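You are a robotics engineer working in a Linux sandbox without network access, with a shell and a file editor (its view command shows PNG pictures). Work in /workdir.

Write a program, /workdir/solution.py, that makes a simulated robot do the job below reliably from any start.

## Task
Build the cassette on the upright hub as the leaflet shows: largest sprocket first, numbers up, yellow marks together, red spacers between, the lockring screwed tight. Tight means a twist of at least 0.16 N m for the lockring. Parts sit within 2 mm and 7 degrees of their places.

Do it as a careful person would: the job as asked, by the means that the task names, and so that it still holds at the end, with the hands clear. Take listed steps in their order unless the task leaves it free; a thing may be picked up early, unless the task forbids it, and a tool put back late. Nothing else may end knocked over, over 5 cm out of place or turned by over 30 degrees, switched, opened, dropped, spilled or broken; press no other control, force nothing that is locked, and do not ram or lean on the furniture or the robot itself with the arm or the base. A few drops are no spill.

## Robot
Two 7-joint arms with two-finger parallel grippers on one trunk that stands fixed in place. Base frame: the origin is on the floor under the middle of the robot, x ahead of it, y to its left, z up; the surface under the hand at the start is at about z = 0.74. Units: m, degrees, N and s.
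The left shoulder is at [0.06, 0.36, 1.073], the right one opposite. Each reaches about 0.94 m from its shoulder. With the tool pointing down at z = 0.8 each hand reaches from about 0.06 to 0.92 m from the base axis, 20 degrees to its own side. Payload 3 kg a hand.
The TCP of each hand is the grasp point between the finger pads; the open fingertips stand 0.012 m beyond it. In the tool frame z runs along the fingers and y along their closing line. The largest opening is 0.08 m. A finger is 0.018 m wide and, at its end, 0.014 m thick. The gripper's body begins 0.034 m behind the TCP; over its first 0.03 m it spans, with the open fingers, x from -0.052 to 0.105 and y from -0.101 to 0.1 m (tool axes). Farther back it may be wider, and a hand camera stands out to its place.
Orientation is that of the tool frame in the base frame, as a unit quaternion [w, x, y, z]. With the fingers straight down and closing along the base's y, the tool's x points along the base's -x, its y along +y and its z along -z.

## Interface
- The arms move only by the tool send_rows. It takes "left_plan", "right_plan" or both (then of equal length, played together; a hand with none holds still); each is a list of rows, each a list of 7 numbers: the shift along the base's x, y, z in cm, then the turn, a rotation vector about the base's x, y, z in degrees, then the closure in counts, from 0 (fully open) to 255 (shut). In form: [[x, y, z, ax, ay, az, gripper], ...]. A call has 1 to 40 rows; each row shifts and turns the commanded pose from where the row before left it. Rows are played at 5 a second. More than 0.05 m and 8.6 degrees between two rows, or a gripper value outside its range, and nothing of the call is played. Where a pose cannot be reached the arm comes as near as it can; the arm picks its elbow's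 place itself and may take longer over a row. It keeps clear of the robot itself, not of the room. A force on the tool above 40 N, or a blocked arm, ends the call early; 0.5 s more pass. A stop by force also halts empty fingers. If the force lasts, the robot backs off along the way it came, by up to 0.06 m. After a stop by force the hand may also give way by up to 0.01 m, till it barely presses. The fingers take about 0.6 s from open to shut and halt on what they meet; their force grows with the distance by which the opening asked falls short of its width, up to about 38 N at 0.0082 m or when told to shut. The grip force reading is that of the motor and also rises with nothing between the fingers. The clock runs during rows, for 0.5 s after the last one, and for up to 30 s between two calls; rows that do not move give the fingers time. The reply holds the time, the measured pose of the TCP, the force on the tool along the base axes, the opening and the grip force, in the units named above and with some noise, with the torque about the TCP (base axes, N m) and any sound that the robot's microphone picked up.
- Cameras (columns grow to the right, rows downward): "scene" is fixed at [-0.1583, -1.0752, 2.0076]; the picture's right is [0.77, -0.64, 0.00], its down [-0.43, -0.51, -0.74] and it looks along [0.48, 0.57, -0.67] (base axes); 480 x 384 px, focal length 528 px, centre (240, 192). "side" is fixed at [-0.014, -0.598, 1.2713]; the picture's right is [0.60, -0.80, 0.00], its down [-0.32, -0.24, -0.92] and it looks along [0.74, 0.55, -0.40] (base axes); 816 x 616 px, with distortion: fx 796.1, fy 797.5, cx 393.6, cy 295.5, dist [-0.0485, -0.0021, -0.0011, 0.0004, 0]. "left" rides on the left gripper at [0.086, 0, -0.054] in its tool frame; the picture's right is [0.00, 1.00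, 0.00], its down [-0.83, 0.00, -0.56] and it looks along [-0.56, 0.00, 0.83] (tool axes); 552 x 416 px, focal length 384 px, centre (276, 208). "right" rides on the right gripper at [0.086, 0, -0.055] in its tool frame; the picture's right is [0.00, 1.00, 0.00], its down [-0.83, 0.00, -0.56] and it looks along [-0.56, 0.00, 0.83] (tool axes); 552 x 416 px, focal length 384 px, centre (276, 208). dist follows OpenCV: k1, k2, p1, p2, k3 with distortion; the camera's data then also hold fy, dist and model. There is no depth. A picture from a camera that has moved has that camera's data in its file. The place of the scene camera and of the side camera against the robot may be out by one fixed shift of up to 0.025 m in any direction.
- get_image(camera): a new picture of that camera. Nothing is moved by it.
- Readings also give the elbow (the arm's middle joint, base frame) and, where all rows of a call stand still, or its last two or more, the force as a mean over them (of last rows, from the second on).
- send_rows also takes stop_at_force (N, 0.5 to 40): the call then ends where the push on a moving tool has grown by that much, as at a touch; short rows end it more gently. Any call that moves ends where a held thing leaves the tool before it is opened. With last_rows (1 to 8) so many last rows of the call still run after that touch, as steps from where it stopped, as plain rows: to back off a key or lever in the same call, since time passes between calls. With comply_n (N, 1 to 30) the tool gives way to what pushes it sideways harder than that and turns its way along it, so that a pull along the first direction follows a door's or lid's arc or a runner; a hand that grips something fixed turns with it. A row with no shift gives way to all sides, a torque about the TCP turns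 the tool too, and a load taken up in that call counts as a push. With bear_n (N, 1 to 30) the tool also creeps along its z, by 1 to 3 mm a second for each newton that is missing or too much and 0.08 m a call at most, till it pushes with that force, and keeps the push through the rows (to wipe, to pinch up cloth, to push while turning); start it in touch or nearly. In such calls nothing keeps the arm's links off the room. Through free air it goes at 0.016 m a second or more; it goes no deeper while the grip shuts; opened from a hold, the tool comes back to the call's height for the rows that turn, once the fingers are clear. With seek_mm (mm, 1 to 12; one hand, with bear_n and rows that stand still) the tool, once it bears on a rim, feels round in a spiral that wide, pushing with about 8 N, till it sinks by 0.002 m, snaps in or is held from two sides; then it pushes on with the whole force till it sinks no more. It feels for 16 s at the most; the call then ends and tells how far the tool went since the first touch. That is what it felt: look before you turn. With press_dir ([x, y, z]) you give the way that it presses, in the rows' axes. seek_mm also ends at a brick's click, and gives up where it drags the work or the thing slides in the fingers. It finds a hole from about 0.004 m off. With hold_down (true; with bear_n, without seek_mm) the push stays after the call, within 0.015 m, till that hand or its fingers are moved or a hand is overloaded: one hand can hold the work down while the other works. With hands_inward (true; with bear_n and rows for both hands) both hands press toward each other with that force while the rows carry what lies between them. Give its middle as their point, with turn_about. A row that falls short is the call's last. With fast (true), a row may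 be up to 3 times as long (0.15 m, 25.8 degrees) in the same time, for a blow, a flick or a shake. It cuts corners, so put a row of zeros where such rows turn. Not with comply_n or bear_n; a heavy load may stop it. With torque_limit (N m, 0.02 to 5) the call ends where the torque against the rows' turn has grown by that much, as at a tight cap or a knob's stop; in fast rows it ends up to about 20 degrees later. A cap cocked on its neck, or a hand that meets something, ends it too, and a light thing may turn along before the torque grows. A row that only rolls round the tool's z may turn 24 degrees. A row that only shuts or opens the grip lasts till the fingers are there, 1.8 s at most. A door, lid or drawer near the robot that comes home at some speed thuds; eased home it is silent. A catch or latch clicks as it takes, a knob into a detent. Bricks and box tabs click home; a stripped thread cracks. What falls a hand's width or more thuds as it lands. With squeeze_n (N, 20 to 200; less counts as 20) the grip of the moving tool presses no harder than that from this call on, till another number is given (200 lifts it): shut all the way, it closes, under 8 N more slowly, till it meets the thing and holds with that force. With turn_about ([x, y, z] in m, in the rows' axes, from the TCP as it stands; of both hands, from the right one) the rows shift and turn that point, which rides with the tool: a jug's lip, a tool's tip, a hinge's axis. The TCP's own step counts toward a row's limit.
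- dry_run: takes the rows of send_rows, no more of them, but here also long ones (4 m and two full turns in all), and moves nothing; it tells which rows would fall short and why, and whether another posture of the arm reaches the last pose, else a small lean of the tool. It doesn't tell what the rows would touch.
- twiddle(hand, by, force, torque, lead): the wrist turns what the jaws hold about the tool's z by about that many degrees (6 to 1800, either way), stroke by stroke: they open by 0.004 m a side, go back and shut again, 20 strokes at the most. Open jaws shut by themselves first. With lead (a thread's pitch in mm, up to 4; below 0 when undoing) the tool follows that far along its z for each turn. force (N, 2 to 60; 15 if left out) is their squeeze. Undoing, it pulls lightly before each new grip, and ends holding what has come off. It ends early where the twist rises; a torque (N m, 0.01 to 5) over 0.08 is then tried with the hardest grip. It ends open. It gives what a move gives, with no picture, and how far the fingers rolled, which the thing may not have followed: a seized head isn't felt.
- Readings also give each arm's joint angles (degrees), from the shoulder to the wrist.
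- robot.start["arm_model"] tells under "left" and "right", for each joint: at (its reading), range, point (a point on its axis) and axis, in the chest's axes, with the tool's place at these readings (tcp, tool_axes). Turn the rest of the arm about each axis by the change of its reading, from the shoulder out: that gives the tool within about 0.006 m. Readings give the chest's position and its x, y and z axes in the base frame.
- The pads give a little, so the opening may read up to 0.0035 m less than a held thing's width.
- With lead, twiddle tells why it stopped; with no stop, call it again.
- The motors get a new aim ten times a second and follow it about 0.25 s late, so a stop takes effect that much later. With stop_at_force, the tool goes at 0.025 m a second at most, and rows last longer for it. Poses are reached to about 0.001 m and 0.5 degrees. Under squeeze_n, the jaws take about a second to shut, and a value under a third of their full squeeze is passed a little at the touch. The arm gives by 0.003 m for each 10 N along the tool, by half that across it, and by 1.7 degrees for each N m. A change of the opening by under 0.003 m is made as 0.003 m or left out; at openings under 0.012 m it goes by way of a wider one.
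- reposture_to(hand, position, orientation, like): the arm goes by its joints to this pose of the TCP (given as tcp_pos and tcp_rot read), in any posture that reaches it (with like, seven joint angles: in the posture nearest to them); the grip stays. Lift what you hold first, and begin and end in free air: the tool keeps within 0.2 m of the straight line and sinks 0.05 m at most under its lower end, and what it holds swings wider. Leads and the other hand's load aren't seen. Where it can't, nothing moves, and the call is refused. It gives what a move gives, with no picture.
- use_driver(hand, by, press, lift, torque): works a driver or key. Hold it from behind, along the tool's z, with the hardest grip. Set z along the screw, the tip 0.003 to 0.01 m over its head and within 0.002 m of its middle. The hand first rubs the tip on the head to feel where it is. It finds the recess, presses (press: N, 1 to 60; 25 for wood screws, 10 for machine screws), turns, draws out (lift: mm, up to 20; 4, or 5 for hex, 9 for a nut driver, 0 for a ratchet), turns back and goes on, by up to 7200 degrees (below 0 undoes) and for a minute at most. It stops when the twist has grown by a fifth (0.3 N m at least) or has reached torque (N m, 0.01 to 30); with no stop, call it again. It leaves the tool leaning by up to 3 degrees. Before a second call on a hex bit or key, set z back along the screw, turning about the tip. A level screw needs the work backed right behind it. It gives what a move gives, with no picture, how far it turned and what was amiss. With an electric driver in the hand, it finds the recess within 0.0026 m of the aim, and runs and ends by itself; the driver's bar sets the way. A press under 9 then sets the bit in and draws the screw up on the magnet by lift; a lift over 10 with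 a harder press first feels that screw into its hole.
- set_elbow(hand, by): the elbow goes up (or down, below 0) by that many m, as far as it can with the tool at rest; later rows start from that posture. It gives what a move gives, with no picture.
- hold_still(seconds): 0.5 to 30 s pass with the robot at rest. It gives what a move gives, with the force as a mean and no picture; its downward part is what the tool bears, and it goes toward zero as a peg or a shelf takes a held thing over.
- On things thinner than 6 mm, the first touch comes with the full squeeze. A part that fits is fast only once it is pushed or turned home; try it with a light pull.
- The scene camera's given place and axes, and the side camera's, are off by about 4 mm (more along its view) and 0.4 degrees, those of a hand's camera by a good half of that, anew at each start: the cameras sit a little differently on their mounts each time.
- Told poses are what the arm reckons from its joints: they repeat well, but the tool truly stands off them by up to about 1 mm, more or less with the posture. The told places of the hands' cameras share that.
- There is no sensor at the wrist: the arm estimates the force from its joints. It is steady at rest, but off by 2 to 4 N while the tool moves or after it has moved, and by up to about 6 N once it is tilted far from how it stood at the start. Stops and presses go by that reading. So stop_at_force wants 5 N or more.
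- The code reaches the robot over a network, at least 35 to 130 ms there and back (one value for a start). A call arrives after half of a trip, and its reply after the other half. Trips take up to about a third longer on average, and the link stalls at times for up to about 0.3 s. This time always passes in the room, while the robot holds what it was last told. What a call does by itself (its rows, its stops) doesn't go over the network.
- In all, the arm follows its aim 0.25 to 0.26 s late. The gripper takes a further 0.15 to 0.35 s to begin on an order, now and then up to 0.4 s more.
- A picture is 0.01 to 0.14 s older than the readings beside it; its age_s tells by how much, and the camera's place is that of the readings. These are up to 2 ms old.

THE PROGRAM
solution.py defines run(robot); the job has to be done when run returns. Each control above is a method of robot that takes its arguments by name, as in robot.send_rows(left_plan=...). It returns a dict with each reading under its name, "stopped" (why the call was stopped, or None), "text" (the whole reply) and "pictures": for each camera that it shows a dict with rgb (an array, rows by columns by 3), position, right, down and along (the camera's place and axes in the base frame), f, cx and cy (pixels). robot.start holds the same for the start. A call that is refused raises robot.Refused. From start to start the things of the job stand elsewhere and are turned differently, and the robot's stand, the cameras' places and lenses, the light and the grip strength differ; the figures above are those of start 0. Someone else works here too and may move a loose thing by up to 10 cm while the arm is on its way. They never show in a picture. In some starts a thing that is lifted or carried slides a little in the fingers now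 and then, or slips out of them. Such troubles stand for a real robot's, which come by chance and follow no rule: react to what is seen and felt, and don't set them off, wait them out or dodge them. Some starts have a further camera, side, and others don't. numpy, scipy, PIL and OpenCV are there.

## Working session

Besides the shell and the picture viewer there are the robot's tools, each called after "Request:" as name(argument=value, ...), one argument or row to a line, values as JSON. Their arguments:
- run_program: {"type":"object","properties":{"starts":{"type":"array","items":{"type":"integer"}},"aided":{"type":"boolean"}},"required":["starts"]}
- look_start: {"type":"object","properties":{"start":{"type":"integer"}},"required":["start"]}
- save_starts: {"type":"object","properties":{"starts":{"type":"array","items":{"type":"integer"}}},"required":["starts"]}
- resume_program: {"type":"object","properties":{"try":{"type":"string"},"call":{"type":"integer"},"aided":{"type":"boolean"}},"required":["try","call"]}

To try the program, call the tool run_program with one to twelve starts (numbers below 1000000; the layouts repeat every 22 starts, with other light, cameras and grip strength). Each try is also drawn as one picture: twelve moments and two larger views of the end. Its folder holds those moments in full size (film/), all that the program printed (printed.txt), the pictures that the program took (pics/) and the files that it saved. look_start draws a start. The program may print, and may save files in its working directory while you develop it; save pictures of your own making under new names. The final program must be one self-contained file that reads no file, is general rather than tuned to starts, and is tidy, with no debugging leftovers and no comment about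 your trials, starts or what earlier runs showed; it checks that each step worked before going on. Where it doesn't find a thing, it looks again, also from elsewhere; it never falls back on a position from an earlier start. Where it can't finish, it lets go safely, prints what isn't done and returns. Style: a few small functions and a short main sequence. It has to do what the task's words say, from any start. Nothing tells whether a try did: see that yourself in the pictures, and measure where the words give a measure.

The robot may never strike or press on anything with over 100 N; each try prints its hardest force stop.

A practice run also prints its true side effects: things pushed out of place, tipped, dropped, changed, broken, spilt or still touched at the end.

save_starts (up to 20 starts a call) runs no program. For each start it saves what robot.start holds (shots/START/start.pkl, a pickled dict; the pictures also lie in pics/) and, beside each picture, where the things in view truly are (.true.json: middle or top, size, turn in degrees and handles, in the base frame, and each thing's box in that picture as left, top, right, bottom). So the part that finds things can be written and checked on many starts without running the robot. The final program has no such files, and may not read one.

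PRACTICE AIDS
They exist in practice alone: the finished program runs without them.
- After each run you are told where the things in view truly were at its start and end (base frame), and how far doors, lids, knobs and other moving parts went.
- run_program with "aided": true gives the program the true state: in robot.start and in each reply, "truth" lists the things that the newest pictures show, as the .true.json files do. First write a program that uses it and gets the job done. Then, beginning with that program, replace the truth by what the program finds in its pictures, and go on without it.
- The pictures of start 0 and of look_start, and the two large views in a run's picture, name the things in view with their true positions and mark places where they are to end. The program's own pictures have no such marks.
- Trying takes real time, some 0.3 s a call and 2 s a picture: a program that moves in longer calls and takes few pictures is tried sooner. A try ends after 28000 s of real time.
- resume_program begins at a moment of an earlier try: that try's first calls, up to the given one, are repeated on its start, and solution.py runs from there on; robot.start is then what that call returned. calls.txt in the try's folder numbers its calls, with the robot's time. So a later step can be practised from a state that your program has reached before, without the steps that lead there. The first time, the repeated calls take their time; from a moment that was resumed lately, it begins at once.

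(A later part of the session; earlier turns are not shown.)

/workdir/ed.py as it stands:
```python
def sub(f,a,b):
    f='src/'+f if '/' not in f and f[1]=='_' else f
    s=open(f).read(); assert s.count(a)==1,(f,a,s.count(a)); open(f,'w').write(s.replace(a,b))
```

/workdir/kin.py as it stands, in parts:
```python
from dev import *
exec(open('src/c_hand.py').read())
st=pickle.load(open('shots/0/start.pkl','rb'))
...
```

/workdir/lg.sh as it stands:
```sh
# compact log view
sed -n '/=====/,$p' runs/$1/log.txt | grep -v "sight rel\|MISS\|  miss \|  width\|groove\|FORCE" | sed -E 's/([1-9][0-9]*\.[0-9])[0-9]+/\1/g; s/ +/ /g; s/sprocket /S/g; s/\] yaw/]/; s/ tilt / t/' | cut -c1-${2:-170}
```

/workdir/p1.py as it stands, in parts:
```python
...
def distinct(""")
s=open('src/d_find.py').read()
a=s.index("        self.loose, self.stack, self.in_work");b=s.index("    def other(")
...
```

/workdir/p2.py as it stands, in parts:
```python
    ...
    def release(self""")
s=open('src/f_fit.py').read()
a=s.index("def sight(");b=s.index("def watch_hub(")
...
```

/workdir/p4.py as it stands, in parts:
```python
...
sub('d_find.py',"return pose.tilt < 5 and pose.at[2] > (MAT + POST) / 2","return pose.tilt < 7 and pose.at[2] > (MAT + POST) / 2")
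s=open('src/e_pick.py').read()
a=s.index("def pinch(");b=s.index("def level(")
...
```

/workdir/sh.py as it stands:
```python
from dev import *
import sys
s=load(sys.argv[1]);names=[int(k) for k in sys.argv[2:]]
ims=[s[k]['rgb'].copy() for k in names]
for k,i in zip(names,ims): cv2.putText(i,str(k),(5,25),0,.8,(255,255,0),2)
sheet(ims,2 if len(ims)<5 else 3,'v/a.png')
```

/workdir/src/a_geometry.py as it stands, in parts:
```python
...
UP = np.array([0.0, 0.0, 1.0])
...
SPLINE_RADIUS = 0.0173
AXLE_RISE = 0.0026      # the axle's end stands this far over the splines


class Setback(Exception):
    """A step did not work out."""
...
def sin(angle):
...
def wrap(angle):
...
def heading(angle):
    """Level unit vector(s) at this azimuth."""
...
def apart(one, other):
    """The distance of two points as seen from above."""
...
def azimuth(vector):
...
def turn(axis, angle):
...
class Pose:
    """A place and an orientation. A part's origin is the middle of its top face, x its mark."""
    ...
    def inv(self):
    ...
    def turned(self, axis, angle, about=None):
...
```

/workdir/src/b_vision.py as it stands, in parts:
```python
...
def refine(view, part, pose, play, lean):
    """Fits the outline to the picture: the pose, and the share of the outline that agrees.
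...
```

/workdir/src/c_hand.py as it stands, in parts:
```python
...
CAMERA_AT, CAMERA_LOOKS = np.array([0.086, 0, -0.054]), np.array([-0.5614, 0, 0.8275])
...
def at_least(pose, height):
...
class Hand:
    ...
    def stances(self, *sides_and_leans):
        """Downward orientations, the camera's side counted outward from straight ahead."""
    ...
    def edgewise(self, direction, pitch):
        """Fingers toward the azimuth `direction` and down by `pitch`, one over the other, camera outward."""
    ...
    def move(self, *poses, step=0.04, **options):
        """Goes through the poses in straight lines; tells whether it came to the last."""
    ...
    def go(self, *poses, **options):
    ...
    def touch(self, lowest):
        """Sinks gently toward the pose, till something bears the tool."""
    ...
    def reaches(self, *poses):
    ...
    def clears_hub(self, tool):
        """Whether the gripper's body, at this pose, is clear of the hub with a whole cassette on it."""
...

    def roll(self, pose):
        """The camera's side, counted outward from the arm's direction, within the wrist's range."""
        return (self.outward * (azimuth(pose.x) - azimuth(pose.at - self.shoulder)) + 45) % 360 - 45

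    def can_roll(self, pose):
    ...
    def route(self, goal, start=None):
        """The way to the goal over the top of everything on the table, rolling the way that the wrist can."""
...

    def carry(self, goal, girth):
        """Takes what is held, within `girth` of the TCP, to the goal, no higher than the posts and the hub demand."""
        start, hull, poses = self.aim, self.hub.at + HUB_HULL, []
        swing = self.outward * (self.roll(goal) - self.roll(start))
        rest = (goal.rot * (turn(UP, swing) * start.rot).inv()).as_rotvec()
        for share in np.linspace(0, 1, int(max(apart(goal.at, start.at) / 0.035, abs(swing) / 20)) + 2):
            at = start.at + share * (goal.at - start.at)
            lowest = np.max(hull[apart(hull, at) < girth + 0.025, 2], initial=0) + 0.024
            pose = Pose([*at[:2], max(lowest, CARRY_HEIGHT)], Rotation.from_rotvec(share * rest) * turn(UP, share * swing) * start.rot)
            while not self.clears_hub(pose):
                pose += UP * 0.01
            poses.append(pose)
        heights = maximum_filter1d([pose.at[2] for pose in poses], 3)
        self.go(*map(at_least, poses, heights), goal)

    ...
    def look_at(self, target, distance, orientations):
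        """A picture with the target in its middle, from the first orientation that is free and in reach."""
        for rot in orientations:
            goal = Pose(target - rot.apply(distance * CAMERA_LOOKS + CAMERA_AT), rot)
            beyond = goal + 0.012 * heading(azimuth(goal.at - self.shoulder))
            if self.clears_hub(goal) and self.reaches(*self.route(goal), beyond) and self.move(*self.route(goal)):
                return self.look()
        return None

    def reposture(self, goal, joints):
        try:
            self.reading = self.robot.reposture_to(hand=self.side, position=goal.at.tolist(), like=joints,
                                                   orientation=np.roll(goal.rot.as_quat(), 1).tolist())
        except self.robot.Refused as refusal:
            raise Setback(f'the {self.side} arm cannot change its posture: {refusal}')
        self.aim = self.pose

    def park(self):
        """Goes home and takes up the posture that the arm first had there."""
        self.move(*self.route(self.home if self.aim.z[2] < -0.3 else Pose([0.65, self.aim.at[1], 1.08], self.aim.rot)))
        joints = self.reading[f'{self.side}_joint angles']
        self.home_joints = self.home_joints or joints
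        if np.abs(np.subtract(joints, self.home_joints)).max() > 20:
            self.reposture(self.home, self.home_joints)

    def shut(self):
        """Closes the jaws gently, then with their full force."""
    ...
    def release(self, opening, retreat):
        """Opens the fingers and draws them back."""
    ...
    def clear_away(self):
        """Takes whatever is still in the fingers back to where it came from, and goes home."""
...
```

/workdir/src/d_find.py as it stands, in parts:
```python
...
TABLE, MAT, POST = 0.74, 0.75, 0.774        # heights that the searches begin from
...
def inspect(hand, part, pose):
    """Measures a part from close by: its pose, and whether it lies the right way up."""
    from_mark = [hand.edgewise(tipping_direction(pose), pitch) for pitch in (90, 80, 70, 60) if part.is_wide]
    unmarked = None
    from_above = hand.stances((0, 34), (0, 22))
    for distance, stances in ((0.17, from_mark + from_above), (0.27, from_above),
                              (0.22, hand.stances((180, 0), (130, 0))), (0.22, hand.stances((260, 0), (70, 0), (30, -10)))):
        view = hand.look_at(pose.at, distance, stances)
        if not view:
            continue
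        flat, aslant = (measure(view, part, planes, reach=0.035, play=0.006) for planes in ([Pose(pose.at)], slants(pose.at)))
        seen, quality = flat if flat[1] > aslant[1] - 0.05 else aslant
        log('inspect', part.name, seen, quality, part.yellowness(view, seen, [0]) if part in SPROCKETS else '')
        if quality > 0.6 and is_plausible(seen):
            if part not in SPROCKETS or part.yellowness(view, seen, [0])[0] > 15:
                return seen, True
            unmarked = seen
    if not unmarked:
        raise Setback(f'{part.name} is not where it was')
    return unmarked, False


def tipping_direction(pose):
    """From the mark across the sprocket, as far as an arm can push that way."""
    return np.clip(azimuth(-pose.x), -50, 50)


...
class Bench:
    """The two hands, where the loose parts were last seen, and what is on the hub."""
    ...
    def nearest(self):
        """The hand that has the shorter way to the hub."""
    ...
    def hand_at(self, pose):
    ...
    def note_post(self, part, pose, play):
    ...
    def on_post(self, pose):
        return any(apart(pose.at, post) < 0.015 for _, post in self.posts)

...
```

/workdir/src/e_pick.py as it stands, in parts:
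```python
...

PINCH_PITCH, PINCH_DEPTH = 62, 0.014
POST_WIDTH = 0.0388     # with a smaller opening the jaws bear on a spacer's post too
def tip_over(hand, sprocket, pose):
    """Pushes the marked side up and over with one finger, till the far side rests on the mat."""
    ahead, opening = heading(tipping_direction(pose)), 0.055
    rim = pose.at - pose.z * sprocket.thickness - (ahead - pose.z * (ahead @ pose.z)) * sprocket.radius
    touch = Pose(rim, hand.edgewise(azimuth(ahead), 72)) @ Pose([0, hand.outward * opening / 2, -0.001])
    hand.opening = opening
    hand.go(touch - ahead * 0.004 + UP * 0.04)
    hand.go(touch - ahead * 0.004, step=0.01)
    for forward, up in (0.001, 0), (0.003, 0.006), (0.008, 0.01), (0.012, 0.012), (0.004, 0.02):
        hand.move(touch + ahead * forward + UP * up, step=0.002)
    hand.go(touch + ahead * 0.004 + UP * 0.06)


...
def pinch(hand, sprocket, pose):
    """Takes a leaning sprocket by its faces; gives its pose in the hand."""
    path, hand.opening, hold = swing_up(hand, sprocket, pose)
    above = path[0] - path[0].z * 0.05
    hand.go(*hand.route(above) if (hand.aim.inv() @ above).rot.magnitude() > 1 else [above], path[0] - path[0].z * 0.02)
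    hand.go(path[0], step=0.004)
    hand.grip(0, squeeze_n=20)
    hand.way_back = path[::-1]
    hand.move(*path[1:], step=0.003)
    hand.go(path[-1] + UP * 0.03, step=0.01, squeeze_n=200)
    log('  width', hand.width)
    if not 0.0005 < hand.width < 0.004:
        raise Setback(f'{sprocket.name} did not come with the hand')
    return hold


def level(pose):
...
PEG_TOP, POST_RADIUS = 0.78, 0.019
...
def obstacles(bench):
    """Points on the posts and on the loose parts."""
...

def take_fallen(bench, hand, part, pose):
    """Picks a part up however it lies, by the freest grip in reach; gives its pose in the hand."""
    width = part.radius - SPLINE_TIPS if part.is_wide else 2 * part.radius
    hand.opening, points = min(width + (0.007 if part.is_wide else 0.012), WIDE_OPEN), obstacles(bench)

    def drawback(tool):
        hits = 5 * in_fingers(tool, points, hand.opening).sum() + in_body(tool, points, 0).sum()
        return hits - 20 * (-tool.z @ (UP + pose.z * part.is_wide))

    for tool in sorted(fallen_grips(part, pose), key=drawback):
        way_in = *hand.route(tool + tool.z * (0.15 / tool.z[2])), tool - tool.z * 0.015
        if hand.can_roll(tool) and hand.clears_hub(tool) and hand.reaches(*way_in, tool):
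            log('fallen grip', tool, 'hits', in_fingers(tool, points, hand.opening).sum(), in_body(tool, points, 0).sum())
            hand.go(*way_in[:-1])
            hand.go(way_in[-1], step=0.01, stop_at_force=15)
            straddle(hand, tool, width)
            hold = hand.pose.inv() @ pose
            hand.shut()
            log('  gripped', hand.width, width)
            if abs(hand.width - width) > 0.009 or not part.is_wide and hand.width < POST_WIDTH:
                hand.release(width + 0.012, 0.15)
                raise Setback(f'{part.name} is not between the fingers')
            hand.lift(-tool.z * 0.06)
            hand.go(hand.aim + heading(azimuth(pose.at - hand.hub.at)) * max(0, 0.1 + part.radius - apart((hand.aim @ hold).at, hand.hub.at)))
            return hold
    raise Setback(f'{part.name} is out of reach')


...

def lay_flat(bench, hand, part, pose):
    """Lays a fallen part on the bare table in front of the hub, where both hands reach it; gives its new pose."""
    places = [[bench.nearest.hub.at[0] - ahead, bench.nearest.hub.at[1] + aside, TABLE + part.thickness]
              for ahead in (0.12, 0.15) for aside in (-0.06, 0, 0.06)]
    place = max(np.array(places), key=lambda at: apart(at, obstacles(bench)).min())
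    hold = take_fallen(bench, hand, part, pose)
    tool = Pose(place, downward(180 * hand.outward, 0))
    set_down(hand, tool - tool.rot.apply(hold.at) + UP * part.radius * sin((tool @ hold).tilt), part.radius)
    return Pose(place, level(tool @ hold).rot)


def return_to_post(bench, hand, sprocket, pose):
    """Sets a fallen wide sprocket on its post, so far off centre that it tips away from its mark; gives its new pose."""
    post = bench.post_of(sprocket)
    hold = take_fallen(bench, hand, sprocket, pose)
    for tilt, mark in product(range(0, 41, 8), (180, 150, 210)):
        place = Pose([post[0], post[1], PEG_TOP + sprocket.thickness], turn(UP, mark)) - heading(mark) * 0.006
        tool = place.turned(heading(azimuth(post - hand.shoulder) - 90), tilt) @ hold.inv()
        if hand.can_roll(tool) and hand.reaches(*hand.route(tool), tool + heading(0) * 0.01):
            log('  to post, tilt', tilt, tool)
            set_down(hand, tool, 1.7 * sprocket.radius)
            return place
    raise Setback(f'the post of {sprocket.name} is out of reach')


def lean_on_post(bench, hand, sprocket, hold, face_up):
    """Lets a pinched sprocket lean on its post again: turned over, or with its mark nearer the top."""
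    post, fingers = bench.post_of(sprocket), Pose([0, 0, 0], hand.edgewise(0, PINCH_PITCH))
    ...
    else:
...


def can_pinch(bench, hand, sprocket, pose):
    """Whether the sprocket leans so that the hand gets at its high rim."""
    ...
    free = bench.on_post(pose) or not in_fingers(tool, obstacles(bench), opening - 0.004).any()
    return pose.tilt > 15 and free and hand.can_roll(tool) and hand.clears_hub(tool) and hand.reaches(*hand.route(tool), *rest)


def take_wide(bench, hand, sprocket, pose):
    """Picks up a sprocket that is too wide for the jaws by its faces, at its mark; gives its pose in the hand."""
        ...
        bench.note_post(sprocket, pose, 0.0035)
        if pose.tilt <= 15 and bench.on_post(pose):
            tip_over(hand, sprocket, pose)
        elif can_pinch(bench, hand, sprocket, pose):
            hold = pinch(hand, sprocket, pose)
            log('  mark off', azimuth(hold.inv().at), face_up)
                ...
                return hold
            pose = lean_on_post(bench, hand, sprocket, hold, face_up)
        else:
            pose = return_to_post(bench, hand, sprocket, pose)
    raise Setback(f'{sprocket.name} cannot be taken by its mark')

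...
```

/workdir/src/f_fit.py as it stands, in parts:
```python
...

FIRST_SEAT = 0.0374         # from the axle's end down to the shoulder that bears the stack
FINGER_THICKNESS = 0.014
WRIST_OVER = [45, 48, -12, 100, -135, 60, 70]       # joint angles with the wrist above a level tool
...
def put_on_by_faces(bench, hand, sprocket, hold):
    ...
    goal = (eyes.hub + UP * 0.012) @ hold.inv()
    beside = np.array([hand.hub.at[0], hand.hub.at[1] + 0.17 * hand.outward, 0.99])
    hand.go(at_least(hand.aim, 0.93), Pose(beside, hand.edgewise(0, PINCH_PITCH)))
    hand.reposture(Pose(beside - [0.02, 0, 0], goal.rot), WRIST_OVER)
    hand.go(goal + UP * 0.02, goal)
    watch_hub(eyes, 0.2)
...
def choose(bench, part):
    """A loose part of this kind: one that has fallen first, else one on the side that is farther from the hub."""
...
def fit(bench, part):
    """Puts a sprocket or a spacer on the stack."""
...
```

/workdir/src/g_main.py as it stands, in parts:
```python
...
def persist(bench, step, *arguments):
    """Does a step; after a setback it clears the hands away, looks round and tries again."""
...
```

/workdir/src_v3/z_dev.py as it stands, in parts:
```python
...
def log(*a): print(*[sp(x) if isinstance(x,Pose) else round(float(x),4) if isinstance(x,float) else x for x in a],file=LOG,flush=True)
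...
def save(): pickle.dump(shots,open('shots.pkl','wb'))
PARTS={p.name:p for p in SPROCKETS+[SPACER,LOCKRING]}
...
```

```bash
cd /workdir && cp -r src src_v4 && cat > /tmp/e.py <<'EOF'
from ed import sub
sub('src/c_hand.py','''    def roll(self, pose):''','''    def can_see(self, tool, target):
        """Whether, at this pose, the fingers are clear of the cassette and the camera sees past it to the target."""
        if self.hub is None:
            return True
        ray = np.linspace(target, tool.place(CAMERA_AT), 40)
        hidden = (apart(ray, self.hub.at) < 0.075) & (np.abs(ray[:, 2] - self.hub.at[2] + FIRST_SEAT) < 0.01)
        return not hidden.any() and (apart(tool.at, self.hub.at) > 0.11 or tool.at[2] > self.hub.at[2] + 0.018)

    def roll(self, pose):''')
sub('src/c_hand.py','''            if self.clears_hub(goal) and self.reaches(*self.route(goal), beyond) and self.move(*self.route(goal)):
''','''            free = self.clears_hub(goal) and self.can_see(goal, target)
            if free and self.reaches(*self.route(goal), beyond) and self.move(*self.route(goal)):
''')
sub('src/f_fit.py','''FIRST_SEAT = 0.0374         # from the axle's end down to the shoulder that bears the stack
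''','')
sub('src/a_geometry.py','''AXLE_RISE = 0.0026      # the axle's end stands this far over the splines
''','''AXLE_RISE = 0.0026      # the axle's end stands this far over the splines
FIRST_SEAT = 0.0374     # and this far over the shoulder that bears the stack
PINCH_PITCH = 62        # how steeply the fingers point down when they take a sprocket by its faces
''')
sub('src/e_pick.py','PINCH_PITCH, PINCH_DEPTH = 62, 0.014','PINCH_DEPTH = 0.014')
sub('src/c_hand.py','''        """Goes home and takes up the posture that the arm first had there."""
        self.move(*self.route(self.home if self.aim.z[2] < -0.3 else Pose([0.65, self.aim.at[1], 1.08], self.aim.rot)))
''','''        """Goes home and takes up the posture that the arm first had there."""
        if self.aim.z[2] > -0.3:
            self.move(*self.route(self.beside_hub(self.aim.rot)))
            with suppress(Setback):
                self.reposture(self.beside_hub(self.edgewise(0, PINCH_PITCH)), self.home_joints)
        if self.aim.z[2] < -0.3:
            self.move(*self.route(self.home))
''')
sub('src/c_hand.py','''    def reposture(self, goal, joints):''','''    def beside_hub(self, rot):
        """A pose with room for the arm to change its posture."""
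        return Pose([self.hub.at[0] - 0.01, self.hub.at[1] + 0.17 * self.outward, 0.99], rot)

    def reposture(self, goal, joints):''')
sub('src/f_fit.py','''    beside = np.array([hand.hub.at[0], hand.hub.at[1] + 0.17 * hand.outward, 0.99])
    hand.go(at_least(hand.aim, 0.93), Pose(beside, hand.edgewise(0, PINCH_PITCH)))
    hand.reposture(Pose(beside - [0.02, 0, 0], goal.rot), WRIST_OVER)
''','''    beside, low = hand.beside_hub(hand.edgewise(0, PINCH_PITCH)), PEG_TOP + 2 * sprocket.radius * sin(PINCH_PITCH) + 0.02
    hand.go(at_least(hand.aim, low), Pose([*beside.at[:2], low], beside.rot), beside)
    hand.reposture(hand.beside_hub(goal.rot), WRIST_OVER)
''')
sub('src/d_find.py','''    for distance, stances in ((0.17, from_mark + from_above), (0.27, from_above),
                              (0.22, hand.stances((180, 0), (130, 0))), (0.22, hand.stances((260, 0), (70, 0), (30, -10)))):
''','''    for distance, stances in ((0.17, from_mark + from_above), (0.28, from_above + hand.stances((30, 0), (60, 0))),
                              (0.28, hand.stances((180, 0), (140, 0), (100, 0))), (0.28, hand.stances((260, 0), (220, 0), (90, -10)))):
''')
sub('src/d_find.py','''            unmarked = seen
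''','''            turned = (seen.turned(seen.z, 360 * tooth / part.teeth) for tooth in range(part.teeth))
            unmarked, _ = max((refine(view, part, guess, 0.001, 2) for guess in turned), key=lambda fit: fit[1])
            log('  unmarked', unmarked, _)
''')
sub('src/d_find.py','''    """From the mark across the sprocket, as far as an arm can push that way."""
    return np.clip(azimuth(-pose.x), -50, 50)
''','''    """From the mark across the sprocket, as far as an arm can push that way and a finger gets under the rim."""
    direction, lean = np.clip(azimuth(-pose.x), -50, 50), azimuth(pose.z)
    return direction if pose.tilt < 15 else lean + np.clip(wrap(direction - lean), -100, 100)
''')
sub('src/e_pick.py','''        if pose.tilt <= 15 and bench.on_post(pose):
            tip_over(hand, sprocket, pose)
        elif can_pinch(bench, hand, sprocket, pose):
''','''        askew = abs(wrap(azimuth(pose.z) - tipping_direction(pose))) > 45
        if not (askew and bench.on_post(pose)) and can_pinch(bench, hand, sprocket, pose):
''')
sub('src/e_pick.py','''            pose = lean_on_post(bench, hand, sprocket, hold, face_up)
        else:''','''            pose = lean_on_post(bench, hand, sprocket, hold, face_up)
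        elif bench.on_post(pose):
            tip_over(hand, sprocket, pose)
        else:''')
sub('src/e_pick.py','''def take_fallen(bench, hand, part, pose):
    """Picks a part up however it lies, by the freest grip in reach; gives its pose in the hand."""''','''def take_fallen(bench, hand, part, pose, goal):
    """Picks a part up however it lies, by a free grip that suits the goal too; gives its pose in the hand."""''')
sub('src/e_pick.py','''        return hits - 20 * (-tool.z @ (UP + pose.z * part.is_wide))
''','''        there = goal @ pose.inv() @ tool
        stretch = 200 * apart(there.at, hand.shoulder) + 15 * (not hand.can_roll(there))
        return hits + stretch - 40 * (-tool.z @ (UP + pose.z * part.is_wide))
''')
sub('src/e_pick.py','''    hold = take_fallen(bench, hand, part, pose)
''','''    hold = take_fallen(bench, hand, part, pose, pose)
''')
sub('src/e_pick.py','''    hold = take_fallen(bench, hand, sprocket, pose)
    for tilt, mark in product(range(0, 41, 8), (180, 150, 210)):
        place = Pose([post[0], post[1], PEG_TOP + sprocket.thickness], turn(UP, mark)) - heading(mark) * 0.006
        tool = place.turned(heading(azimuth(post - hand.shoulder) - 90), tilt) @ hold.inv()
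''','''    goal = Pose([post[0], post[1], PEG_TOP + sprocket.thickness], turn(UP, 180))
    hold = take_fallen(bench, hand, sprocket, pose, goal)
    for twist, tilt in product(sorted(range(-180, 180, 30), key=abs), range(0, 25, 8)):
        place = goal.turned(UP, twist) + heading(np.clip(twist, -30, 30)) * 0.006
        tool = place.turned(heading(azimuth(post - hand.shoulder) - 90), tilt) @ hold.inv()
''')
sub('src/e_pick.py',"log('  to post, tilt', tilt, tool)","log('  to post, tilt', tilt, 'twist', twist, tool)")
sub('src/e_pick.py','''    hand.go(touch - ahead * 0.004 + UP * 0.04)
''','''    above = touch - ahead * 0.004 + UP * 0.04
    hand.go(*hand.approach(above))
''')
sub('src/e_pick.py','''    hand.go(*hand.route(above) if (hand.aim.inv() @ above).rot.magnitude() > 1 else [above], path[0] - path[0].z * 0.02)
''','''    hand.go(*hand.approach(above), path[0] - path[0].z * 0.02)
''')
sub('src/c_hand.py','''    def carry(self, goal, girth):''','''    def approach(self, goal):
        """Like route, but straight if the hand is close by already."""
        step = self.aim.inv() @ goal
        return (goal,) if step.rot.magnitude() < 1 and apart(self.aim.at, goal.at) < 0.12 else self.route(goal)

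    def carry(self, goal, girth):''')
EOF
python /tmp/e.py && cat > x10.py <<'EOF'
def run(robot):
    b=Bench(robot)
    try:
        persist(b,Bench.prepare)
        for teeth,direction in ((20,170),(24,-130),(22,115),(26,-100)):
            part=PARTS[f'sprocket {teeth}'];pose=choose(b,part);hand=b.hand_at(pose)
            try:
                pose,_=inspect(hand,part,pose);b.note_post(part,pose,.0035)
                td=globals()['tipping_direction']
                for d in (direction,-direction,direction*.8,-direction*.8):
                    t=Pose(pose.at-heading(d)*part.radius,hand.edgewise(d,72))@Pose([0,hand.outward*.0275,0])
                    if hand.can_roll(t) and hand.clears_hub(t) and hand.reaches(*hand.route(t),t+heading(d)*.015): break
                log('knock',d)
                globals()['tipping_direction']=lambda p:d
                try: tip_over(hand,part,pose)
                finally: globals()['tipping_direction']=td
                hold=take_wide(b,hand,part,pose)
                log('GOT IT')
                goal=(hand.hub+UP*.03)@hold.inv()
                beside=hand.beside_hub(hand.edgewise(0,PINCH_PITCH))
                hand.go(at_least(hand.aim,.93),beside);hand.reposture(hand.beside_hub(goal.rot),WRIST_OVER);hand.go(goal)
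            except Setback as e: log('SETBACK',e)
            b.clear_away();log('cleared',hand.pose)
        log('END')
    finally: save()
EOF
python mk.py x10.py
```

```text
(no output)
```

Request:
run_program(
  starts=[3,4],
)

```text
start 3: the program ran to its end; ended at 456 s after 261 calls; force stops 0; side effects: none; picture: runs/038_start3/film.png
truly, at the start (base frame, m): cassette sprocket middle [0.837, 0.441, 0.775], turned -69.0 degrees; cassette sprocket middle [0.835, 0.281, 0.775], turned -69.0 degrees; cassette sprocket middle [0.712, 0.47, 0.775], turned -90.0 degrees; cassette sprocket middle [0.711, 0.364, 0.775], turned -106.0 degrees; cassette sprocket middle [0.709, 0.252, 0.775], turned -122.0 degrees; spacer ring middle [0.614, 0.466, 0.775], turned -91.0 degrees; spacer ring middle [0.613, 0.391, 0.775], turned -91.0 degrees; spacer ring middle [0.612, 0.316, 0.775], turned -91.0 degrees; spacer ring middle [0.611, 0.241, 0.775], turned -91.0 degrees; cassette sprocket middle [0.848, -0.102, 0.775], turned -100.0 degrees; cassette sprocket middle [0.842, -0.262, 0.775], turned -99.0 degrees; cassette sprocket middle [0.716, -0.107, 0.775], turned -124.0 degrees; cassette sprocket middle [0.717, -0.248, 0.775], turned -124.0 degrees; spacer ring middle [0.626, -0.062, 0.775], turned -92.0 degrees; spacer ring middle [0.623, -0.136, 0.775], turned -92.0 degrees; spacer ring middle [0.62, -0.211, 0.775], turned -92.0 degrees
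truly, at the end (base frame, m): cassette sprocket middle [0.837, 0.441, 0.775], turned -69.0 degrees; cassette sprocket middle [0.861, 0.257, 0.768], turned -113.0 degrees; cassette sprocket middle [0.712, 0.471, 0.775], turned -90.0 degrees; cassette sprocket middle [0.711, 0.365, 0.775], turned -106.0 degrees; cassette sprocket middle [0.709, 0.253, 0.775], turned -122.0 degrees; spacer ring middle [0.614, 0.466, 0.775], turned -91.0 degrees; spacer ring middle [0.613, 0.391, 0.775], turned -91.0 degrees; spacer ring middle [0.612, 0.316, 0.775], turned -91.0 degrees; spacer ring middle [0.611, 0.241, 0.775], turned -91.0 degrees; cassette sprocket middle [0.852, -0.103, 0.775], turned -101.0 degrees; cassette sprocket middle [0.836, -0.195, 0.763], turned -88.0 degrees; cassette sprocket middle [0.711, -0.124, 0.771], turned -142.0 degrees; cassette sprocket middle [0.72, -0.248, 0.775], turned -124.0 degrees; spacer ring middle [0.63, -0.062, 0.775], turned -92.0 degrees; spacer ring middle [0.626, -0.137, 0.775], turned -92.0 degrees; spacer ring middle [0.624, -0.211, 0.775], turned -92.0 degrees

start 4: the program ran to its end; ended at 472 s after 267 calls; force stops 0; side effects: none; picture: runs/038_start4/film.png
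truly, at the start (base frame, m): cassette sprocket middle [0.827, 0.265, 0.775], turned -70.0 degrees; cassette sprocket middle [0.822, 0.105, 0.775], turned -70.0 degrees; cassette sprocket middle [0.703, 0.297, 0.775], turned -91.0 degrees; cassette sprocket middle [0.7, 0.191, 0.775], turned -107.0 degrees; cassette sprocket middle [0.697, 0.079, 0.775], turned -123.0 degrees; spacer ring middle [0.605, 0.295, 0.775], turned -92.0 degrees; spacer ring middle [0.603, 0.22, 0.775], turned -92.0 degrees; spacer ring middle [0.601, 0.145, 0.775], turned -92.0 degrees; spacer ring middle [0.598, 0.07, 0.775], turned -92.0 degrees; cassette sprocket middle [0.82, -0.233, 0.775], turned -91.0 degrees; cassette sprocket middle [0.84, -0.391, 0.775], turned -89.0 degrees; cassette sprocket middle [0.692, -0.259, 0.775], turned -115.0 degrees; cassette sprocket middle [0.715, -0.397, 0.775], turned -114.0 degrees; spacer ring middle [0.595, -0.228, 0.775], turned -83.0 degrees; spacer ring middle [0.604, -0.302, 0.775], turned -83.0 degrees; spacer ring middle [0.614, -0.377, 0.775], turned -83.0 degrees
truly, at the end (base frame, m): cassette sprocket middle [0.827, 0.265, 0.775], turned -71.0 degrees; cassette sprocket middle [0.839, 0.093, 0.771], turned -72.0 degrees; cassette sprocket middle [0.703, 0.297, 0.775], turned -91.0 degrees; cassette sprocket middle [0.7, 0.191, 0.775], turned -107.0 degrees; cassette sprocket middle [0.696, 0.079, 0.775], turned -123.0 degrees; spacer ring middle [0.605, 0.295, 0.775], turned -92.0 degrees; spacer ring middle [0.602, 0.22, 0.775], turned -92.0 degrees; spacer ring middle [0.6, 0.145, 0.775], turned -92.0 degrees; spacer ring middle [0.597, 0.07, 0.775], turned -92.0 degrees; cassette sprocket middle [0.876, -0.188, 0.751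], turned -51.0 degrees; cassette sprocket middle [0.843, -0.415, 0.771], turned -99.0 degrees; cassette sprocket middle [0.688, -0.278, 0.771], turned -115.0 degrees; cassette sprocket middle [0.716, -0.398, 0.775], turned -114.0 degrees; spacer ring middle [0.595, -0.23, 0.775], turned -83.0 degrees; spacer ring middle [0.605, -0.304, 0.775], turned -83.0 degrees; spacer ring middle [0.614, -0.378, 0.775], turned -83.0 degrees
```

```bash
cd /workdir && for s in 3 4; do sh lg.sh 038_start$s | grep -v "None\|SEAT.* 0.0[0-9]*$" | sed -E 's/(\[[0-9]+\]){6,}/[..]/'; echo; done
```

```text
===== S20 [ 716.1 -105.8 771.9] 145.8 t0.5@-115
[34]inspect S20 [ 716.9 -107.7 775.6] 146.0 t0.1@25 1.0 [146.1]
knock -170
[35]inspect S20 [ 709.1 -110.2 773.7] 141.7 t30.9@-159 1.0 [141.8]
[36]inspect S20 [ 707.9 -124.2 772.0] 132.6 t28.3@-117 1.0 [91.7]
fallen grip [ 682.0 -112.5 780.2] -116.7 t172.0@-117 hits 16 0
 gripped 0.0 0.0292
SETBACK S20 is not between the fingers
cleared [ 579.6 -360.9 1049.7] -45.1 t179.8@-113
===== S24 [ 847.1 -101.2 772.4] 169.5 t0.4@-147
[37]inspect S24 [ 851.6 -104.0 775.3] 169.3 t0.1@47 1.0 [154.7]
knock 104.0
 right t=248.9 [ 849.5 -126.7 969.5] F[0.8, -2.8, 0.7] w0.0554 : row 15 (row 15: the arm is stretched; short by 0.003 m and 4.0 degrees) right 
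SETBACK the right hand fell short
cleared [ 579.1 -359.5 1050.5] -45.0 t179.8@-158
===== S22 [834.6 281.8 772.1] -159.4 t0.8@-146
[38]inspect S22 [833.3 280.5 776.2] -159.2 t0.1@11 1.0 [29.6]
knock -92.0
[39]inspect S22 [833.2 269.9 774.3] -161.1 t28.1@-94 1.0 [105.0]
[40]inspect S22 [846.0 261.0 772.0] -168.4 t24.7@-59 0.9925 [113.6]
fallen grip [821.1 243.5 781.0] 121.0 t164.0@-59 hits 12 0
 gripped 0.0274 0.0332
 left t=316.3 [820. 245.6 794.7] F[-0.1, -1.0, -0.1] w0.0 stopped in row 4 (left hand): the held thing left the tool
SETBACK stopped in row 4 (left hand): the held thing left the tool; the commanded pose is now the measured one
cleared [ 579.7 359.7 1049.6] 44.9 t179.8@-68
===== S26 [ 843.7 -264.5 779.7] 171.3 t0.2@-118
[41]inspect S26 [ 844.7 -263.6 775.7] 171.2 t0.1@39 1.0 [117.7]
knock 100
[42]inspect S26 [ 842.9 -256.3 774.0] 173.6 t24.4@108 0.9904 [115.5]
[43]inspect S26 [ 853.7 -244.6 772. ] 174.8 t22.5@73 1.0 [130.5]
 mark off 77.4 True
[44]inspect S26 [ 852.0 -275.2 773.0] 144.8 t23.4@-57 0.935 [148.5]
 mark off -20.3 True
[45]inspect S26 [ 844.4 -247.8 772.5] -174.8 t22.5@95 1.0 [127.8]
SETBACK S26 did not come with the hand
cleared [ 580.2 -359.9 1050.6] -45.0 t179.7@-86
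END

===== S20 [ 693.7 -258.1 778.9] 155.1 t0.2@147
[35]inspect S20 [ 690.3 -258.7 775.8] 155.5 t0.2@164 1.0 [143.5]
knock -170
[36]inspect S20 [ 682.8 -264.0 773.8] 155.9 t31.4@-140 1.0 [123.0]
[37]inspect S20 [ 686.4 -276.7 771.9] 160.2 t28.0@-103 1.0 [76.6]
fallen grip [ 658.3 -272.4 780.9] -103.0 t164.0@-103 hits 14 0
 gripped 0.0 0.0292
SETBACK S20 is not between the fingers
cleared [ 579.3 -359.8 1050.1] -44.9 t179.7@41
===== S24 [ 822.1 -232.4 778.7] 178.8 t0.3@155
[38]inspect S24 [ 818.5 -232.4 775.6] 179.2 t0.2@-155 1.0 [138.0]
knock 104.0
[39]inspect S24 [ 815.3 -224.6 773.8] -178.2 t26.2@116 0.9862 [100.5]
[40]inspect S24 [ 821.9 -209.9 772.1 ] -164.0 t23.2@82 0.9931 [124.5]
fallen grip [ 790.1 -203.2 781.0] -97.9 t164.0@82 hits 11 0
 gripped 0.0315 0.0372
 right t=308.0 [ 789.2 -208.2 792.5] F[1.5, 0.5, 2.2] w0.0 stopped in row 4 (right hand): the held thing left the tool
SETBACK stopped in row 4 (right hand): the held thing left the tool; the commanded pose is now the measured one
cleared [ 579.7 -359.8 1050.2] -45.0 t179.9@67
===== S22 [824.7 105.0 782.8] -160.3 t0.1@113
[41]inspect S22 [823.1 106.0 776.6] -159.6 t0.3@37 1.0 [54.9]
knock -92.0
[42]inspect S22 [826.7 94.3 774.4] -157.0 t27.1@-79 1.0 [83.4]
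[43]inspect S22 [839.7 93.7 772.9] -156.0 t25.8@-35 0.9809 [108.8]
fallen grip [859.0 117.3 781.9] 144.8 t164.0@-35 hits 15 0
 gripped 0.0 0.0332
SETBACK S22 is not between the fingers
cleared [ 579.4 360.7 1049.7] 45.0 t179.6@-124
===== S26 [ 841.3 -390.9 779.1] -179.5 t0.3@139
[44]inspect S26 [ 838.1 -391.3 775.4] -179.0 t0.2@-153 1.0 [119.0]
knock -100
[45]inspect S26 [ 835.6 -400.4 773.9] -179.2 t24.2@-112 1.0 [102.0]
[46]inspect S26 [ 844.7 -414.2 771.7] 171.3 t21.5@-81 1.0 [85.6]
fallen grip [ 810.9 -420.9 779.8] 99.2 t172.0@-81 hits 13 0
 gripped 0.0 0.0413
SETBACK S26 is not between the fingers
cleared [ 579.9 -360.5 1051.1] -45.3 t179.9@-23
END
```

```bash
cd /workdir && cat > /tmp/e.py <<'EOF'
from ed import sub
import re
sub('src/d_find.py','''            turned = (seen.turned(seen.z, 360 * tooth / part.teeth) for tooth in range(part.teeth))
            unmarked, _ = max((refine(view, part, guess, 0.001, 2) for guess in turned), key=lambda fit: fit[1])
            log('  unmarked', unmarked, _)
''','''            unmarked = seen
''')
sub('src/d_find.py','apart(pose.at, post) < 0.015','apart(pose.at, post) < 0.03')
s=open('src/e_pick.py').read()
a=s.index('def lean_on_post');b=s.index('def can_pinch')
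s=s[:a]+'''def lay_down(bench, hand, sprocket, hold, face_up):
    """Lays a pinched sprocket on the bare table, its numbers up; gives its new pose."""
    place, fingers = bare_place(bench, sprocket), hand.edgewise(0, PINCH_PITCH)
    middle = place + sprocket.radius * (heading(0) - fingers.apply(UP))
    tool = Pose(middle - fingers.apply(hold.at), fingers)
    hand.go(*hand.route(tool + UP * 0.06))
    if not face_up:
        hand.go(tool.turned(tool.z, -90 * hand.outward) + UP * 0.06)
        tool = tool.turned(tool.z, 180)
    hand.go(tool + UP * 0.06, tool + UP * 0.02, step=0.02)
    hand.touch(tool - UP * 0.001)
    hand.release(0.03, 0.05)
    return Pose(place, level(tool @ hold).rot)


'''+s[b:]
a=s.index('def lay_flat');b=s.index("    hold = take_fallen(bench, hand, part, pose, pose)")
s=s[:a]+'''def bare_place(bench, part):
    """The roomiest place for the part on the table in front of the hub, where both hands reach it."""
    x, y, _ = bench.nearest.hub.at
    places = np.array([[x - ahead, y + aside, TABLE + part.thickness] for ahead in (0.12, 0.145) for aside in np.linspace(-0.06, 0.06, 7)])
    return max(places, key=lambda at: apart(at, obstacles(bench)).min())


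def lay_flat(bench, hand, part, pose):
    """Moves a fallen narrow part to the bare table; gives its new pose."""
    place = bare_place(bench, part)
'''+s[b:]
open('src/e_pick.py','w').write(s)
sub('src/e_pick.py','''        askew = abs(wrap(azimuth(pose.z) - tipping_direction(pose))) > 45
        if not (askew and bench.on_post(pose)) and can_pinch(bench, hand, sprocket, pose):
''','''        if can_pinch(bench, hand, sprocket, pose):
''')
sub('src/e_pick.py','pose = lean_on_post(','pose = lay_down(')
sub('src/e_pick.py','''    return pose.tilt > 15 and free and''','''    return pose.tilt > 15 and abs(azimuth(pose.z)) < 85 and free and''')
EOF
python /tmp/e.py && python mk.py x10.py
```

```text
(no output)
```

Request:
run_program(
  starts=[3,4],
)

```text
start 3: the program ran to its end; ended at 577 s after 316 calls; force stops 0; side effects: none; picture: runs/039_start3/film.png
truly, at the start (base frame, m): cassette sprocket middle [0.837, 0.441, 0.775], turned -69.0 degrees; cassette sprocket middle [0.835, 0.281, 0.775], turned -69.0 degrees; cassette sprocket middle [0.712, 0.47, 0.775], turned -90.0 degrees; cassette sprocket middle [0.711, 0.364, 0.775], turned -106.0 degrees; cassette sprocket middle [0.709, 0.252, 0.775], turned -122.0 degrees; spacer ring middle [0.614, 0.466, 0.775], turned -91.0 degrees; spacer ring middle [0.613, 0.391, 0.775], turned -91.0 degrees; spacer ring middle [0.612, 0.316, 0.775], turned -91.0 degrees; spacer ring middle [0.611, 0.241, 0.775], turned -91.0 degrees; cassette sprocket middle [0.848, -0.102, 0.775], turned -100.0 degrees; cassette sprocket middle [0.842, -0.262, 0.775], turned -99.0 degrees; cassette sprocket middle [0.716, -0.107, 0.775], turned -124.0 degrees; cassette sprocket middle [0.717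, -0.248, 0.775], turned -124.0 degrees; spacer ring middle [0.626, -0.062, 0.775], turned -92.0 degrees; spacer ring middle [0.623, -0.136, 0.775], turned -92.0 degrees; spacer ring middle [0.62, -0.211, 0.775], turned -92.0 degrees
truly, at the end (base frame, m): cassette sprocket middle [0.837, 0.441, 0.775], turned -69.0 degrees; cassette sprocket middle [0.633, 0.027, 0.746], turned -20.0 degrees; cassette sprocket middle [0.712, 0.47, 0.775], turned -90.0 degrees; cassette sprocket middle [0.711, 0.364, 0.775], turned -106.0 degrees; cassette sprocket middle [0.709, 0.252, 0.775], turned -122.0 degrees; spacer ring middle [0.614, 0.466, 0.775], turned -91.0 degrees; spacer ring middle [0.613, 0.391, 0.775], turned -91.0 degrees; spacer ring middle [0.612, 0.316, 0.775], turned -91.0 degrees; spacer ring middle [0.611, 0.241, 0.775], turned -91.0 degrees; cassette sprocket middle [0.85, -0.102, 0.775], turned -100.0 degrees; cassette sprocket middle [0.648, 0.03, 0.748], turned -174.0 degrees; cassette sprocket middle [0.776, -0.147, 0.751], turned -90.0 degrees; cassette sprocket middle [0.72, -0.248, 0.775], turned -124.0 degrees; spacer ring middle [0.63, -0.061, 0.775], turned -103.0 degrees; spacer ring middle [0.625, -0.137, 0.775], turned -92.0 degrees; spacer ring middle [0.623, -0.212, 0.775], turned -92.0 degrees

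start 4: the program ran to its end; ended at 517 s after 297 calls; force stops 0; side effects: none; picture: runs/039_start4/film.png
truly, at the start (base frame, m): cassette sprocket middle [0.827, 0.265, 0.775], turned -70.0 degrees; cassette sprocket middle [0.822, 0.105, 0.775], turned -70.0 degrees; cassette sprocket middle [0.703, 0.297, 0.775], turned -91.0 degrees; cassette sprocket middle [0.7, 0.191, 0.775], turned -107.0 degrees; cassette sprocket middle [0.697, 0.079, 0.775], turned -123.0 degrees; spacer ring middle [0.605, 0.295, 0.775], turned -92.0 degrees; spacer ring middle [0.603, 0.22, 0.775], turned -92.0 degrees; spacer ring middle [0.601, 0.145, 0.775], turned -92.0 degrees; spacer ring middle [0.598, 0.07, 0.775], turned -92.0 degrees; cassette sprocket middle [0.82, -0.233, 0.775], turned -91.0 degrees; cassette sprocket middle [0.84, -0.391, 0.775], turned -89.0 degrees; cassette sprocket middle [0.692, -0.259, 0.775], turned -115.0 degrees; cassette sprocket middle [0.715, -0.397, 0.775], turned -114.0 degrees; spacer ring middle [0.595, -0.228, 0.775], turned -83.0 degrees; spacer ring middle [0.604, -0.302, 0.775], turned -83.0 degrees; spacer ring middle [0.614, -0.377, 0.775], turned -83.0 degrees
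truly, at the end (base frame, m): cassette sprocket middle [0.827, 0.265, 0.775], turned -70.0 degrees; cassette sprocket middle [0.662, -0.046, 0.746], turned -26.0 degrees; cassette sprocket middle [0.703, 0.297, 0.775], turned -91.0 degrees; cassette sprocket middle [0.7, 0.191, 0.775], turned -107.0 degrees; cassette sprocket middle [0.697, 0.079, 0.775], turned -123.0 degrees; spacer ring middle [0.605, 0.295, 0.775], turned -92.0 degrees; spacer ring middle [0.603, 0.22, 0.775], turned -92.0 degrees; spacer ring middle [0.601, 0.145, 0.775], turned -92.0 degrees; spacer ring middle [0.598, 0.07, 0.775], turned -92.0 degrees; cassette sprocket middle [0.657, -0.028, 0.746], turned -162.0 degrees; cassette sprocket middle [0.659, -0.041, 0.749], turned -32.0 degrees; cassette sprocket middle [0.698, -0.287, 0.769], turned -123.0 degrees; cassette sprocket middle [0.715, -0.397, 0.775], turned -114.0 degrees; spacer ring middle [0.595, -0.228, 0.775], turned -83.0 degrees; spacer ring middle [0.605, -0.302, 0.775], turned -83.0 degrees; spacer ring middle [0.614, -0.377, 0.775], turned -83.0 degrees
```

```bash
cd /workdir && for s in 3 4; do sh lg.sh 039_start$s | grep -v "None\|SEAT.* 0.0[0-9]*$" | sed -E 's/(\[[0-9]+\]){6,}/[..]/'; echo; done
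```

```text
===== S20 [ 716.3 -105.8 772.2] 145.8 t0.5@-119
[34]inspect S20 [ 716.6 -107.9 775.8] 146.1 t0.1@134 1.0 [145.5]
knock -170
[35]inspect S20 [ 708.5 -110.0 773.4] 142.9 t30.8@-161 1.0 [141.1]
[36]inspect S20 [ 708.4 -123.8 771.7 ] 144.8 t28.0@-121 1.0 [94.7]
[37]inspect S20 [ 710.2 -141.1 768.9] 143.0 t24.0@-99 0.9969 [63.7]
fallen grip [ 682.7 -133.6 777.9] -99.4 t164.0@81 hits 1 0
 gripped 0.0274 0.0292
 to post, t0 twist 0 [ 694.9 -116.8 788.9] -60.2 tilt 172.2@-59
 set down [ 0.69 -0.09 0.21]
[38]inspect S20 [ 723.4 -101.6 773.7] 178.9 t30.5@53 0.9917 [100.5]
 mark off 50.2 True
[39]inspect S20 [632.3 26.5 751.9] 128.5 t0.3@-93 1.0 [107.3]
fallen grip [618.1 51.1 759.6] -150.0 t180.0@0 hits 0 0
 gripped 0.0264 0.0292
 to post, t0 twist 0 [ 693.7 -104.1 789.7] -98.3 tilt 179.9@-93
 set down [ 0.59 0.69 -1.8]
[40]inspect S20 [ 724.5 -108.3 774.0] -179.9 t31.4@-1 0.996 [118.5]
SETBACK S20 did not come with the hand
cleared [ 580.1 -360.2 1050.2] -45.0 t179.8@-113
===== S24 [ 847.2 -101.1 772.7] 169.5 t0.3@-132
[41]inspect S24 [ 848.3 -102.9 775.5] 169.8 t0.1@-178 1.0 [166.8]
knock 104.0
 right t=362.4 [ 846.8 -126.7 968.6] F[-0.7, -4.4, 0.2] w0.0554 : row 16 (row 16: the arm is stretched; short by 0.003 m and 4.0 degrees) right 
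SETBACK the right hand fell short
cleared [ 580.4 -360.1 1050.6] -44.9 t179.5@4
===== S22 [834.8 281.9 772.2] -159.3 t0.7@-153
[42]inspect S22 [833.4 280.3 776.4] -159.2 t0.1@48 1.0 [30.0]
knock -92.0
[43]inspect S22 [832.1 269.5 774.2] -163.4 t28.0@-98 1.0 [95.2]
[44]inspect S22 [844.0 260.6 772.3] -170.8 t24.8@-63 1.0 [108.2]
 mark off -70.4 True
[45]inspect S22 [631.3 26.1 748.0] -110.5 t7.1@88 1.0 [67.3]
SETBACK S22 is out of reach
cleared [ 580.2 359.6 1049.8] 44.9 t180.0@0
===== S26 [ 843.8 -264.3 780.3] 171.3 t0.4@-169
[46]inspect S26 [ 842.6 -262.9 775.5] 171.5 t0.1@-173 1.0 [112.5]
knock 100
[47]inspect S26 [ 840.1 -255.4 773.9] 173.4 t24.4@109 0.9968 [126.7]
[48]inspect S26 [ 850.3 -244.4 772.6] 175.6 t22.6@77 1.0 [136.1]
 mark off 80.5 True
[49]inspect S26 [646.9 35.1 744.3] 75.5 t11.1@119 0.2825 [99.9]
[50]inspect S26 [648.4 29.6 748.8] 96.1 t6.5@85 0.838 [101.2]
fallen grip [614.2 33.9 758.3] -94.7 t156.0@85 hits 0 113
 gripped 0.0 0.0413
SETBACK S26 is not between the fingers
cleared [ 579.8 -359.8 1049.1] -44.9 t179.7@-176
END

===== S20 [ 693.9 -257.9 778.6 ] 155.1 t0.3@154
[35]inspect S20 [ 690.2 -258.7 775.6] 155.6 t0.5@154 1.0 [144.8]
knock -170
[36]inspect S20 [ 676.1 -261.9 771.7] 153.1 t29.1@-164 1.0 [131.1]
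[37]inspect S20 [ 678.7 -274.3 771.1] 162.5 t27.3@-127 1.0 [92.8]
[38]inspect S20 [ 689.0 -280.4 771.0] 163.1 t26.7@-96 1.0 [74.3]
[39]inspect S20 [ 699.6 -286.0 770.0] 161.9 t25.0@-73 0.9965 [84.2]
SETBACK the right hand fell short
cleared [ 580.2 -359.7 1050. ] -44.8 t179.9@68
===== S24 [ 822.5 -232.2 778.7] 178.8 t0.3@132
[40]inspect S24 [ 818.8 -232.9 774.9] 179.3 t0.5@-175 1.0 [146.8]
knock 104.0
[41]inspect S24 [ 815.3 -225.0 773.8] -177.9 t26.5@118 0.9792 [112.6]
[42]inspect S24 [ 827.9 -212.3 770.8 ] -178.7 t22.6@75 0.3772 [19.7]
[43]inspect S24 [ 822.1 -211.4 772.5] -169.9 t23.7@84 1.0 [109.0]
 mark off 72.0 True
[44]inspect S24 [656.2 -28.1 746.7] 108.4 t5.8@-94 1.0 [92.7]
SETBACK S24 is out of reach
cleared [ 579.8 -360.3 1050.2] -45.2 t179.7@131
===== S22 [824.8 104.6 783. ] -160.3 t0.2@111
[45]inspect S22 [822.9 105.9 777.1] -159.7 t0.4@37 1.0 [51.8]
knock -92.0
[46]inspect S22 [829.7 96.4 775.3] -151.8 t28.0@-44 0.9925 [94.2]
 mark off -69.7 True
[47]inspect S22 [657.2 -35.2 740.4] -7.1 t5.2@-148 0.2692 [0.1]
[48]inspect S22 [677.3 -32.6 749.7] -120.7 t5.5@-88 0.6556 [40.5]
SETBACK S22 is out of reach
cleared [ 580.2 359.7 1049.7] 45.3 t179.7@86
===== S26 [ 841.8 -390.7 779.3] -179.5 t0.3@160
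[49]inspect S26 [ 839.3 -391.4 775.4] -179.0 t0.5@-173 1.0 [127.9]
knock -100
[50]inspect S26 [ 839.5 -406.4 772.3] -178.2 t22.4@-90 0.9979 [75.2]
[51]inspect S26 [ 850.4 -408.4 772.0] -177.2 t22.2@-56 1.0 [108.3]
 mark off -56.5 True
[52]inspect S26 [657.3 -40.7 748.5] -122.1 t6.1@-89 0.7512 [84.1]
SETBACK S26 is out of reach
cleared [ 579.8 -359.7 1049.6] -44.8 t179.9@68
END
```

```bash
cd /workdir && grep -A8 "^\[40\]" runs/039_start3/log.txt | cut -c1-200; grep -A8 "^\[39\]" runs/039_start4/log.txt | cut -c1-200; python sh.py 039_start3 39 40 45 50; grep -n "" runs/039_start3/calls.txt | sed -n '165,185p' | cut -c1-200
```

```text
[40]inspect sprocket 20 [ 724.59 -108.32  774.09] yaw -179.9 tilt 31.4@-1 0.996 [118.57]
  width 0.0
SETBACK sprocket 20 did not come with the hand
cleared [ 580.1 -360.2 1050.2] yaw -45.0 tilt 179.8@-113
===== sprocket 24 [ 847.23 -101.16  772.78] yaw 169.5 tilt 0.3@-132
[41]inspect sprocket 24 [ 848.34 -102.98  775.54] yaw 169.8 tilt 0.1@-178 1.0 [166.86]
knock 104.0
   right t=362.4 [ 846.8 -126.7  968.6] F[-0.7, -4.4, 0.2] w0.0554   : row 16 (row 16: the arm is stretched; short by 0.003 m and 4.0 degrees) right 
SETBACK the right hand fell short
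[39]inspect sprocket 20 [ 699.69 -286.01  770.01] yaw 161.9 tilt 25.0@-73 0.9965 [84.27]
   MISS right [-0.71  2.71  5.66] 0.5904 [ 689.3 -251.6  793.6]
SETBACK the right hand fell short
   MISS right [ 0.7 -2.6 -6.1] 0.5241 [ 580.7 -362.6 1043.9]
cleared [ 580.2 -359.7 1050. ] yaw -44.8 tilt 179.9@68
===== sprocket 24 [ 822.56 -232.23  778.77] yaw 178.8 tilt 0.3@132
[40]inspect sprocket 24 [ 818.83 -232.9   774.96] yaw 179.3 tilt 0.5@-175 1.0 [146.89]
knock 104.0
[41]inspect sprocket 24 [ 815.38 -225.07  773.84] yaw -177.9 tilt 26.5@118 0.9792 [112.68]
165:165 256.2 s send_rows
166:166 259.0 s send_rows
167:167 259.1 s dry_run
168:168 262.0 s send_rows
169:169 262.1 s get_image
170:170 263.8 s dry_run
171:171 267.7 s send_rows
172:172 269.5 s send_rows
173:173 271.7 s send_rows
174:174 275.6 s send_rows
175:175 277.2 s send_rows
176:176 280.6 s send_rows
177:177 281.9 s send_rows
178:178 284.9 s send_rows
179:179 287.3 s send_rows
180:180 290.0 s send_rows
181:181 290.1 s dry_run
182:182 293.8 s send_rows
183:183 293.9 s get_image
184:184 296.1 s dry_run
185:185 298.5 s send_rows
```

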